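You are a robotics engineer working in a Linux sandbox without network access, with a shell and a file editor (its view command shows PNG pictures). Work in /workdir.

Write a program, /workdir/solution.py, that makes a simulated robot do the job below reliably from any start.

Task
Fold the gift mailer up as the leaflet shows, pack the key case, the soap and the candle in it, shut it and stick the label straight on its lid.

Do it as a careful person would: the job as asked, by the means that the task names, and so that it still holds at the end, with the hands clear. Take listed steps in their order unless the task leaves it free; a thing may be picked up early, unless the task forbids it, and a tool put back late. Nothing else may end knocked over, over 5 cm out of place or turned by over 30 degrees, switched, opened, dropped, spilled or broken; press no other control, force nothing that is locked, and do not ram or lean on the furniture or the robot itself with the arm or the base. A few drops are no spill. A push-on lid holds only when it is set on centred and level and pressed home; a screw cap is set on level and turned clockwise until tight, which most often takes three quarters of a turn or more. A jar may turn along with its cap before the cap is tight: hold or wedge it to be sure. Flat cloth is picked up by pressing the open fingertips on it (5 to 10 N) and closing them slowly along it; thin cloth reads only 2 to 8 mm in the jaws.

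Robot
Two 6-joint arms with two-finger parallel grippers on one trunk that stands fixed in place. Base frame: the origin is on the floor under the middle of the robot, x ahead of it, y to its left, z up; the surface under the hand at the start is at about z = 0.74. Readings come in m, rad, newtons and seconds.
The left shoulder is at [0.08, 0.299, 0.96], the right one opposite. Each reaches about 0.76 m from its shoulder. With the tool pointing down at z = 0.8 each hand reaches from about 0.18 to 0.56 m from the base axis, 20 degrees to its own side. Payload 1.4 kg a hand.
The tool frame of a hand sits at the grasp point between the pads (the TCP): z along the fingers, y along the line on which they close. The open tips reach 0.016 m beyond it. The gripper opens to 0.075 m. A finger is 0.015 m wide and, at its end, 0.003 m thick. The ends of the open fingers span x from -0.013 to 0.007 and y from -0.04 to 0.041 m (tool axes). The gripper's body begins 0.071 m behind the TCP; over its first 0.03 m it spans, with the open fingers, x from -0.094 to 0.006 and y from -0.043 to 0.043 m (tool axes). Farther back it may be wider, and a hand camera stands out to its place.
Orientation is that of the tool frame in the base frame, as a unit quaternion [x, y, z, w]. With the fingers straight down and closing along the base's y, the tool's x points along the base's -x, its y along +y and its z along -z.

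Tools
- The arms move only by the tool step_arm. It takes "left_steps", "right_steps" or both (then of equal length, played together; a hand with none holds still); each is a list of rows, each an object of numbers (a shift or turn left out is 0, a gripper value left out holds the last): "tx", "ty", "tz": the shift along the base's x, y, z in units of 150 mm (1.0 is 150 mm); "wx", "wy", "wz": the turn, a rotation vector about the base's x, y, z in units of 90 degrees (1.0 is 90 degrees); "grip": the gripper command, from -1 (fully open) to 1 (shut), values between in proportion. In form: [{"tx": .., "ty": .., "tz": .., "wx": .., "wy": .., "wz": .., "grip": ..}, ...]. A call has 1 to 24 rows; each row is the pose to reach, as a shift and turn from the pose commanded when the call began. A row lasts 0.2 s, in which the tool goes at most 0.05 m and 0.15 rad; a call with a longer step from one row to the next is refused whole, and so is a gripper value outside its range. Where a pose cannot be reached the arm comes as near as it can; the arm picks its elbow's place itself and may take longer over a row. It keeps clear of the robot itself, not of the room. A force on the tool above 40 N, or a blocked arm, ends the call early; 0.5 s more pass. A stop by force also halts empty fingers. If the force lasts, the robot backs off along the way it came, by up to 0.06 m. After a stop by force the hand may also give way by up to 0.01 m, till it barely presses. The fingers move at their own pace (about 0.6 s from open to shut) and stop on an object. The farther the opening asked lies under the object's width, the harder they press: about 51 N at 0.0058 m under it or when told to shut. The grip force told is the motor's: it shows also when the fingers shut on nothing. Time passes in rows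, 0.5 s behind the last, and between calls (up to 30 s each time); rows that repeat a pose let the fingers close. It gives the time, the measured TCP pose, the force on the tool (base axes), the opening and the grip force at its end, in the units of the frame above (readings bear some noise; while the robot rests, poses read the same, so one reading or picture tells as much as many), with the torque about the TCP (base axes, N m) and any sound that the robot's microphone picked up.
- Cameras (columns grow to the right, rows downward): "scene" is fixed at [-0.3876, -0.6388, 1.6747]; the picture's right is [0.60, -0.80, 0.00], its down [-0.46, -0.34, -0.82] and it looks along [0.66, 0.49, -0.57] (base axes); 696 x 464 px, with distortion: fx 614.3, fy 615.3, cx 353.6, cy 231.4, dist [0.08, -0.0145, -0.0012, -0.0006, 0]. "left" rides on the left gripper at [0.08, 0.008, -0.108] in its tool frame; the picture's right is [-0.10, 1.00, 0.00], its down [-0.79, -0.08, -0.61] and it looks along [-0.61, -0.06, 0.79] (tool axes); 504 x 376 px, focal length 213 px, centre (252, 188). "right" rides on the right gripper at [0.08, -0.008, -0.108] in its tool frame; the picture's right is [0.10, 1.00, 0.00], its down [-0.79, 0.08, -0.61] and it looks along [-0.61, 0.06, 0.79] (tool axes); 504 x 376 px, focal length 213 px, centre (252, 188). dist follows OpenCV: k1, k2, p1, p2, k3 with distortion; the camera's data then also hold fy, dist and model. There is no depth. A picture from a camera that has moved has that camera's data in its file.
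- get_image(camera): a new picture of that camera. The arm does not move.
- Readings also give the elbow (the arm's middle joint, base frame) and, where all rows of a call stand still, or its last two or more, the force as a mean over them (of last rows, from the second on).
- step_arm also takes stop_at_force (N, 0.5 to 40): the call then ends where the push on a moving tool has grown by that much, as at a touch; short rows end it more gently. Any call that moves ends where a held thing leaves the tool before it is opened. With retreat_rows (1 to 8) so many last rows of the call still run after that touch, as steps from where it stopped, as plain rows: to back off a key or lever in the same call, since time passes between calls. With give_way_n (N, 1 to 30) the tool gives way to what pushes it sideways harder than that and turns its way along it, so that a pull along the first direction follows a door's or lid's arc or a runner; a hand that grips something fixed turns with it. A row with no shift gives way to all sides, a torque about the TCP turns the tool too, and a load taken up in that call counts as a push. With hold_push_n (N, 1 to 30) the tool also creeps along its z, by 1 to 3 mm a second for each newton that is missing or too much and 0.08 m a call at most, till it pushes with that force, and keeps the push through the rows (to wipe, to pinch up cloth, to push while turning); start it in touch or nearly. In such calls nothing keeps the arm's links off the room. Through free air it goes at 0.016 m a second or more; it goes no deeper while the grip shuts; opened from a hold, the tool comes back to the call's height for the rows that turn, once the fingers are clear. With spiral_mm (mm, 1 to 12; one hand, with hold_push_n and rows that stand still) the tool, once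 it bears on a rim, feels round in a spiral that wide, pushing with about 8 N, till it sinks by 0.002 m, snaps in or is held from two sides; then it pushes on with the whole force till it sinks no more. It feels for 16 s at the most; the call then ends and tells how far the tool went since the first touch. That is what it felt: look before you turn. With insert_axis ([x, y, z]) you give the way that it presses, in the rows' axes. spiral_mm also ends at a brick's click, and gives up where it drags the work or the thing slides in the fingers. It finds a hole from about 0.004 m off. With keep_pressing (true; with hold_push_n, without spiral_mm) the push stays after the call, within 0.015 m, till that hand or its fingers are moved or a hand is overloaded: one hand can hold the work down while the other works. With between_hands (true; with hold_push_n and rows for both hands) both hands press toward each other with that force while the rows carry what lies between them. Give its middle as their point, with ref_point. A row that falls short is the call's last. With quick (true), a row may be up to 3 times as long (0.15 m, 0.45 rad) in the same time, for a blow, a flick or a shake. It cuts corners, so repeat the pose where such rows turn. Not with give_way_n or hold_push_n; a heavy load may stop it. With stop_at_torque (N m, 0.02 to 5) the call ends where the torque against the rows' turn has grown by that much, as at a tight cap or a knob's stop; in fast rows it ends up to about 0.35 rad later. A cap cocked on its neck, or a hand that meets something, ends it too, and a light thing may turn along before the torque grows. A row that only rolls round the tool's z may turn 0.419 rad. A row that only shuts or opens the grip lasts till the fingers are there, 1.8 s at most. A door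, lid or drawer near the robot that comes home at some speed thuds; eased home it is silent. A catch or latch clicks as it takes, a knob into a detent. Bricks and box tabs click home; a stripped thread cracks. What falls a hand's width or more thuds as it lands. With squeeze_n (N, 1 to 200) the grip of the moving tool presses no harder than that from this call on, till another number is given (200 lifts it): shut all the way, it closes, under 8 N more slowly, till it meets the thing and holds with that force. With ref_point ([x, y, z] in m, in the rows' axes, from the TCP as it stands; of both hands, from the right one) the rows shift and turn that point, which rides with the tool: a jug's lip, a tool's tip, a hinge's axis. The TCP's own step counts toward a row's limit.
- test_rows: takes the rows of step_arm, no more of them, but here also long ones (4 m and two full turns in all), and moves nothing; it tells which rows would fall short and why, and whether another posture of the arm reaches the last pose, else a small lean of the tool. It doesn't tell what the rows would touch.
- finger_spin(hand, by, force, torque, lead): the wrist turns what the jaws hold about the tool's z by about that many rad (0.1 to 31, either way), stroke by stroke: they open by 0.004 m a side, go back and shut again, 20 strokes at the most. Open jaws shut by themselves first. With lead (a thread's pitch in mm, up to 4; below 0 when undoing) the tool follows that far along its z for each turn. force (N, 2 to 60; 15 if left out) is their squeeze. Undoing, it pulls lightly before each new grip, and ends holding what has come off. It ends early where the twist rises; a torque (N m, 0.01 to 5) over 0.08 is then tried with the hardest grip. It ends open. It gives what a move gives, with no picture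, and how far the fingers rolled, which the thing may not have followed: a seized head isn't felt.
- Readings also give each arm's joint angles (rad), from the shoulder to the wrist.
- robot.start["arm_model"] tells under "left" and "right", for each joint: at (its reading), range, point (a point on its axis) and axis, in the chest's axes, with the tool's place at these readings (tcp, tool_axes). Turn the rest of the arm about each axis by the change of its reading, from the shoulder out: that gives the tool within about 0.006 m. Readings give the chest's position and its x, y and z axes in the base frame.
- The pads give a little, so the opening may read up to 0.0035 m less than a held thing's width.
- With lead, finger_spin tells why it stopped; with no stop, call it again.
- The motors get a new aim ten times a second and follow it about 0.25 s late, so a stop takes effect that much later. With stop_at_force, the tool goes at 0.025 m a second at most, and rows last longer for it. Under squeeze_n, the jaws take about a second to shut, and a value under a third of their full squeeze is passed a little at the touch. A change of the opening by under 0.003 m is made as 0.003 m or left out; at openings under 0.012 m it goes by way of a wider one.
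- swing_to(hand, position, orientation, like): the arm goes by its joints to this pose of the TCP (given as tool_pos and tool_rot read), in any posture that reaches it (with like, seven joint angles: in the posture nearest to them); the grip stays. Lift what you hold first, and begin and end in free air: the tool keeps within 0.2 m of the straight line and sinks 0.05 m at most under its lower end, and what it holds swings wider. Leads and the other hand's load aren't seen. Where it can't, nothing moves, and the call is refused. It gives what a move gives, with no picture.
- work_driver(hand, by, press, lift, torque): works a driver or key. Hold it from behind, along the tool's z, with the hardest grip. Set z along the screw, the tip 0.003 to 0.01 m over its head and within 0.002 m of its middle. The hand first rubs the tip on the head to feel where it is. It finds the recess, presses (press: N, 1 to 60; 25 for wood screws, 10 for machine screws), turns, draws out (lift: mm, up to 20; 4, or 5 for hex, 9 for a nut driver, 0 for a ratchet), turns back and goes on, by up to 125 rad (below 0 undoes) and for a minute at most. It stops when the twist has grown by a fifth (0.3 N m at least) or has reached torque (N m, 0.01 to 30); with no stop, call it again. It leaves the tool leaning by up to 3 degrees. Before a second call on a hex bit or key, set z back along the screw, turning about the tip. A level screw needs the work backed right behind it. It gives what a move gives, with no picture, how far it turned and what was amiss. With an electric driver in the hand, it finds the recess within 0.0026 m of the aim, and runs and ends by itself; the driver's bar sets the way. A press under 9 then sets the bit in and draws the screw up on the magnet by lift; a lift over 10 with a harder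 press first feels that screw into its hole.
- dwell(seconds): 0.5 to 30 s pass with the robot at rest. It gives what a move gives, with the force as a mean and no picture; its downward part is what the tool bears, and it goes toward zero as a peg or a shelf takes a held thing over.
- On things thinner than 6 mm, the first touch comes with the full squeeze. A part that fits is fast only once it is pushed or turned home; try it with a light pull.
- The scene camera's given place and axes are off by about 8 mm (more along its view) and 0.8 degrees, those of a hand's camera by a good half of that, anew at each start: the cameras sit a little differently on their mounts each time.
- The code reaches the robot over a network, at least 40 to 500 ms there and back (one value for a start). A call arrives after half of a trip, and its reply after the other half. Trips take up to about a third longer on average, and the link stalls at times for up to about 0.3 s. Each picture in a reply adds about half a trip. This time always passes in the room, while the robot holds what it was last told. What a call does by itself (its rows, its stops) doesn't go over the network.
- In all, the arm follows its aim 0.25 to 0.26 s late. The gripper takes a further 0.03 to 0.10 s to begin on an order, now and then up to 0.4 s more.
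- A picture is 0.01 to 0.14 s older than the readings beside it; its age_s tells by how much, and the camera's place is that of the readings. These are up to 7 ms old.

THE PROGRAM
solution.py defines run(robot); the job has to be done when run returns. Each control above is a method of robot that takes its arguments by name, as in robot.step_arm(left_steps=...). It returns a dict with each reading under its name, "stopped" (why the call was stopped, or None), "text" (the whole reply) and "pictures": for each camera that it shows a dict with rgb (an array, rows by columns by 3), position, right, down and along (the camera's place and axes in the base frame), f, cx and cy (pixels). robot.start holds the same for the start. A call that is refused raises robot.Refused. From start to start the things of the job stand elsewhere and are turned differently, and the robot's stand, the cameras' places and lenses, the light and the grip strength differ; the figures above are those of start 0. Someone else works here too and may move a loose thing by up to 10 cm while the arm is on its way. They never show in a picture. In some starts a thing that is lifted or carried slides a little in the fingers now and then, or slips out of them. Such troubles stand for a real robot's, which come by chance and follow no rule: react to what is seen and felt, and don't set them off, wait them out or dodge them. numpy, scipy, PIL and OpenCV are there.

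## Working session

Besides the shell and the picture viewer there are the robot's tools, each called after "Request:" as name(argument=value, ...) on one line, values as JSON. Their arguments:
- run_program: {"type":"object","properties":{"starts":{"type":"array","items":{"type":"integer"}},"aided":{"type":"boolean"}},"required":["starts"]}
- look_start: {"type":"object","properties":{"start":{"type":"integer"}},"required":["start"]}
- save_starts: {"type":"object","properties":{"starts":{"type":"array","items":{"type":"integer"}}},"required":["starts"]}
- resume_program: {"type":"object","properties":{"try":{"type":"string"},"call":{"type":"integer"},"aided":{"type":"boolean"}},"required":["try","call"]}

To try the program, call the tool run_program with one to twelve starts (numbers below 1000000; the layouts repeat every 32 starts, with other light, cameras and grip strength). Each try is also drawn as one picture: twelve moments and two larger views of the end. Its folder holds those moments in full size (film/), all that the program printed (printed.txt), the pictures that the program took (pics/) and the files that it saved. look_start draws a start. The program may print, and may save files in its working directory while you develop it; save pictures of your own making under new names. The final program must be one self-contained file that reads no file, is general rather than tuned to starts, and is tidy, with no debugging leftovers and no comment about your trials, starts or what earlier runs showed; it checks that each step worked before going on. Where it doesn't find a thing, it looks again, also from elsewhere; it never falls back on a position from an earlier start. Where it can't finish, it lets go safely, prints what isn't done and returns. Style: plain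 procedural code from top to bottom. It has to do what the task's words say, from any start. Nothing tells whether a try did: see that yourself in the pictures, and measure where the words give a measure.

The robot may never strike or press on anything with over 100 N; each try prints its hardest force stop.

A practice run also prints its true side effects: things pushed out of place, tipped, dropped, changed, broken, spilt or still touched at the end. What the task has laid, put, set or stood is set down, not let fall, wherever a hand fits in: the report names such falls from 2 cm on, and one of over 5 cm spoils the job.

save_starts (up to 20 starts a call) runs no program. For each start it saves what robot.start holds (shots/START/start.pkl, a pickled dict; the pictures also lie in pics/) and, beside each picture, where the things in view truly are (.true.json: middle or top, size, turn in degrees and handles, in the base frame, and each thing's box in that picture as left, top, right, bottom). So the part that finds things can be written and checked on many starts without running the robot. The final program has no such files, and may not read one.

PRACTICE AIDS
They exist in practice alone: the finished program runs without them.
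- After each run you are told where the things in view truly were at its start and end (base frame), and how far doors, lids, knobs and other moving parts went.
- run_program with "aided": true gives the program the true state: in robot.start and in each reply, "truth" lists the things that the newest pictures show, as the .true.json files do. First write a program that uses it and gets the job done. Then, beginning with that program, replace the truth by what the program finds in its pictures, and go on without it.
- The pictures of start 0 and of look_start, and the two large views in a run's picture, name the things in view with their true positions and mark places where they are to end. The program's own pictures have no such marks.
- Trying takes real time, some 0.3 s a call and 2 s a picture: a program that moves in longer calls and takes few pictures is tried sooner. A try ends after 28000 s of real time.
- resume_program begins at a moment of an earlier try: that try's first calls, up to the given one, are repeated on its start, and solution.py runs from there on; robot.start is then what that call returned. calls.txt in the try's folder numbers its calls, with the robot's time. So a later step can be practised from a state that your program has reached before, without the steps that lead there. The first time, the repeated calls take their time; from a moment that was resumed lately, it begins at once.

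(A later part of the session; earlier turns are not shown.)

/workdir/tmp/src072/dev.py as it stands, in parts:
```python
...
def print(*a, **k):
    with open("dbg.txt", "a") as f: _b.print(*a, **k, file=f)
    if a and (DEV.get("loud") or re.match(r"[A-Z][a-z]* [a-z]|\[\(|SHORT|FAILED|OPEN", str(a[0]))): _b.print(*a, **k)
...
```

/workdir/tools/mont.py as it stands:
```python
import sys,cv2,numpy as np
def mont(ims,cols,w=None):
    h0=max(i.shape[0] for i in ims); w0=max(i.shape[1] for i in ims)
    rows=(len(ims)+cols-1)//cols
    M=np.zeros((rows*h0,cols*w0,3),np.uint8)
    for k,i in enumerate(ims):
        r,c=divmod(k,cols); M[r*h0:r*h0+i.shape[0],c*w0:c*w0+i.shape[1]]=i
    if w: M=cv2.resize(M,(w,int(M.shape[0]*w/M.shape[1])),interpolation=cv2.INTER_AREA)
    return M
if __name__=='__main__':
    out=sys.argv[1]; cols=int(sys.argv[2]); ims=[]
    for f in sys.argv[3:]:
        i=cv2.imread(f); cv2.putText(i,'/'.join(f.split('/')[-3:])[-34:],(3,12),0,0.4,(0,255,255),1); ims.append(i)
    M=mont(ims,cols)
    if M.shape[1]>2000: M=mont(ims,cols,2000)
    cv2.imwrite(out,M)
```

View /workdir/tmp/m1.png

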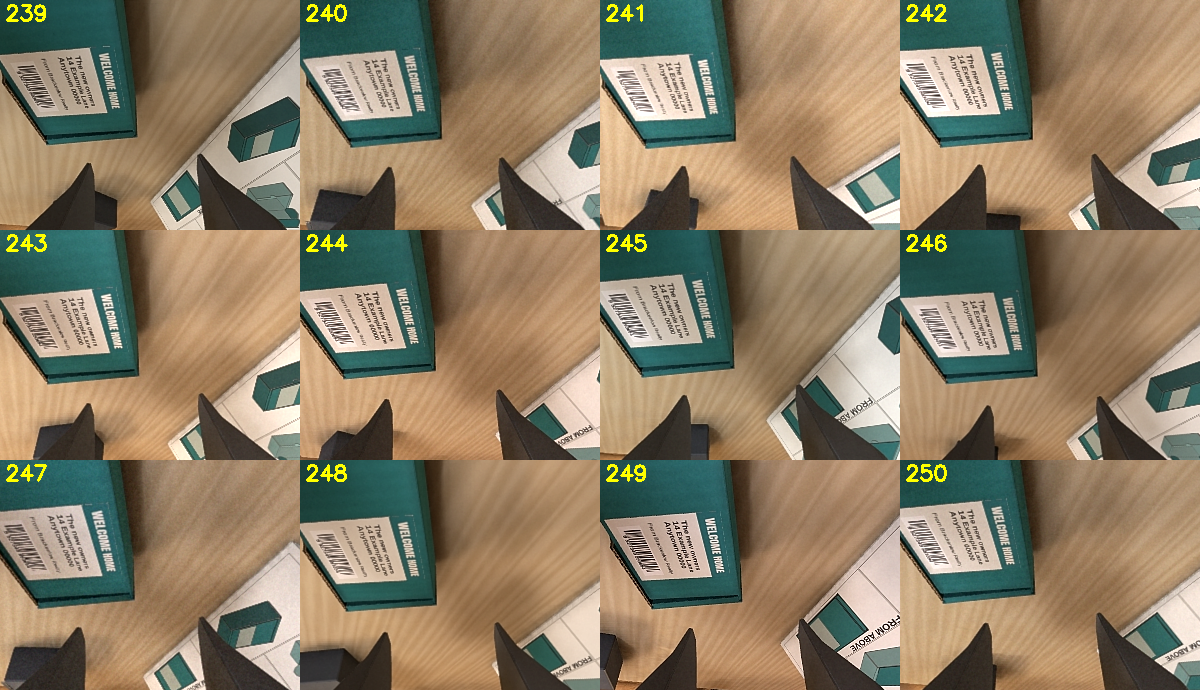

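View /workdir/tmp/m2.png

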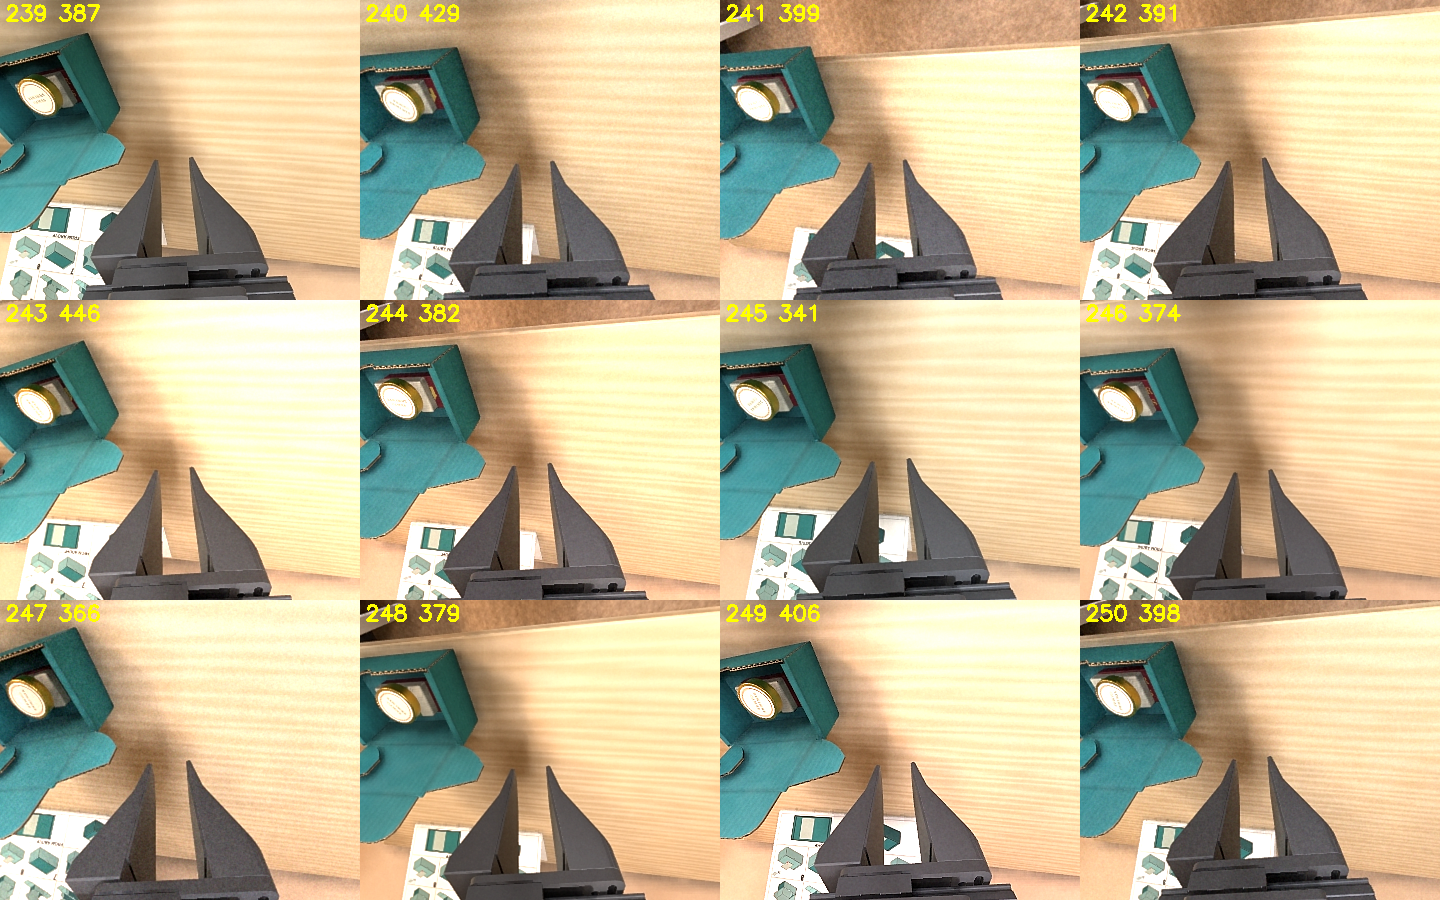

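```bash
cd /workdir && python3 - <<'EOF'
import sys,cv2,glob,re; sys.path.insert(0,'/workdir/tools')
from mont import mont
import numpy as np
ims=[]
for s in ('072_start228','072_start230','074_start246','074_start240','074_start243'):
    run='/workdir/runs/'+s
    seq=sorted((int(m.group(1)),m.group(2)) for f in glob.glob(run+'/pics/*.png') for m in [re.search(r'(\d+)_([a-z]+)\.png',f)])
    word=''.join(c[0] for n,c in seq)
    if s[-3:] in('240','243'):
        m=re.search(r'l{9,}',word); ks=list(range(m.start()+1,m.end()))
        print(s,[seq[k][0] for k in ks]); ks=ks[:12]
    else:
        m=list(re.finditer(r'l{5}',word[30:]))[-1]; ks=list(range(30+m.start(),30+m.end())); print(s,[seq[k][0] for k in ks])
    row=[]
    for k in ks:
        im=cv2.imread(f'{run}/pics/{seq[k][0]:03d}_left.png')[0:260]; im=cv2.resize(im,None,fx=0.5,fy=0.5)
        cv2.putText(im,s[-3:]+' %d'%seq[k][0],(3,14),0,0.5,(0,255,255),1); row.append(im)
    while len(row)%6: row.append(0*im)
    ims+=row
cv2.imwrite('/workdir/tmp/m.png',mont(ims,6))
# label against the box, from the reported true places (label x, y, yaw; left outer wall x, y)
R={224:(453,47,-62,402,143),228:(453,120,-61,398,214),229:(455,39,-65,405,138),230:(452,98,-64,402,198),231:(459,81,-64,409,179),235:(445,41,-60,390,136),238:(439,47,-63,390,144),
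239:(449,95,-66,404,195),241:(444,31,-62,390,127),242:(453,42,-67,408,140),244:(453,44,-65,404,145),245:(447,38,-65,400,136),247:(462,111,-63,409,210),248:(454,45,-64,406,143),249:(456,78,-65,410,177),250:(446,39,-63,397,136)}
for k,(x,y,a,u,v) in R.items():
    d=((x-u)+1j*(y-v))*np.exp(-1j*np.radians(a)); print(k,'%.0f %.1f'%(d.real-108,np.angle(d,True)),end='; ')
EOF
```

```text
072_start228 [300, 302, 306, 308, 310]
072_start230 [289, 291, 295, 297, 299]
074_start246 [275, 277, 281, 283, 285]
074_start240 [29, 31, 34, 50, 52, 68, 70, 76, 79, 81]
074_start243 [29, 31, 33, 50, 52, 69, 71, 80, 83, 85, 88, 90, 93]
224 1 -0.0; 228 1 1.3; 229 3 1.8; 230 4 0.6; 231 2 1.0; 235 2 0.1; 238 1 -0.2; 239 2 0.2; 241 2 1.4; 242 -0 1.7; 244 4 0.9; 245 1 0.6; 247 4 1.2; 248 1 0.1; 249 1 -0.1; 250 1 -0.2; 
```

View /workdir/tmp/m.png

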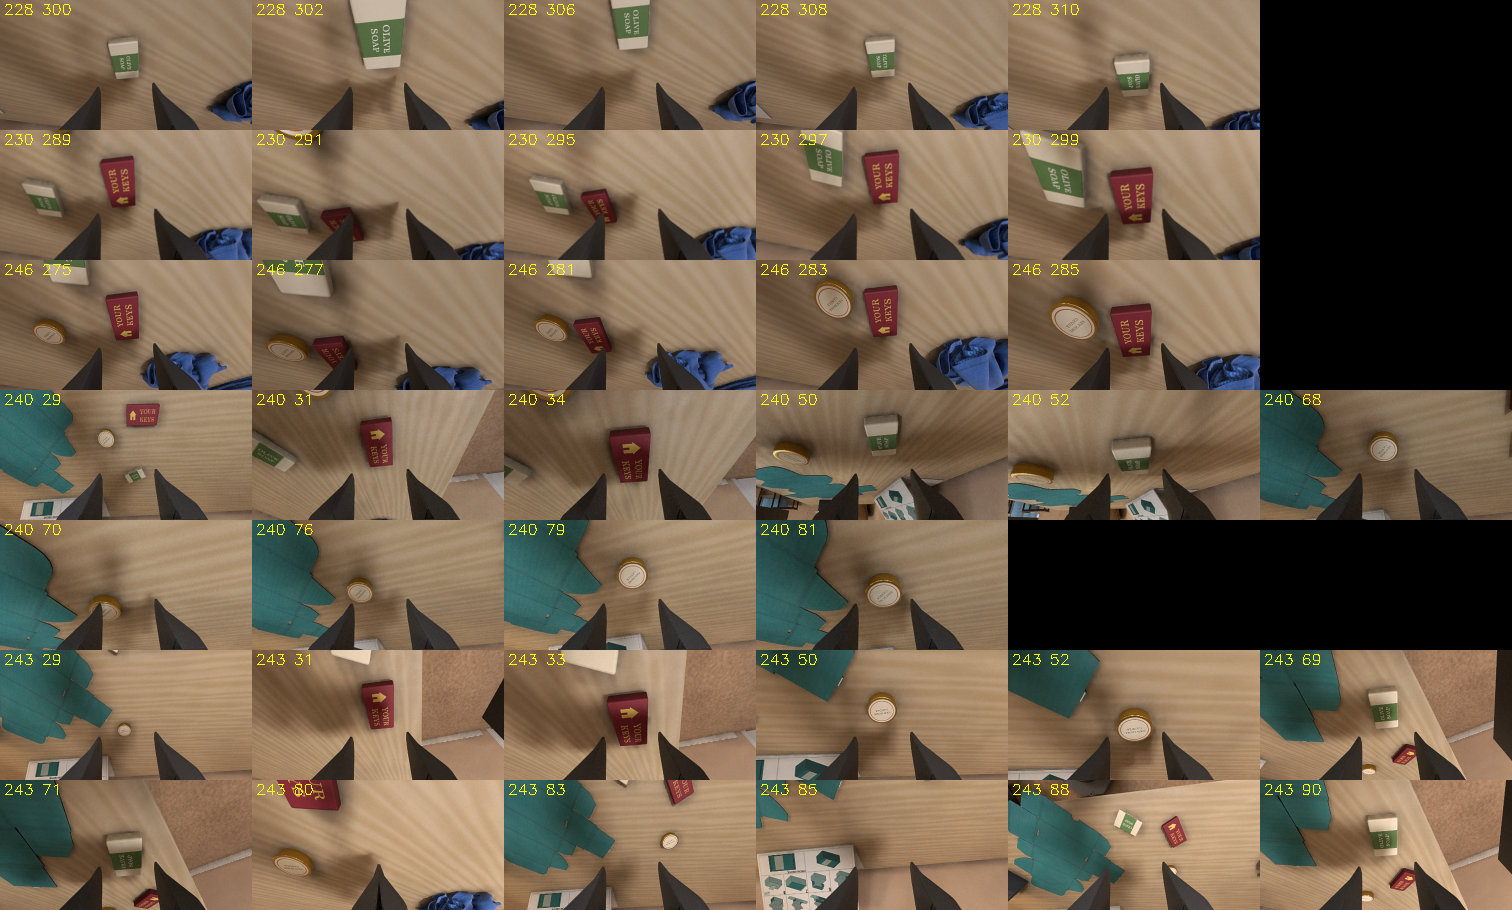

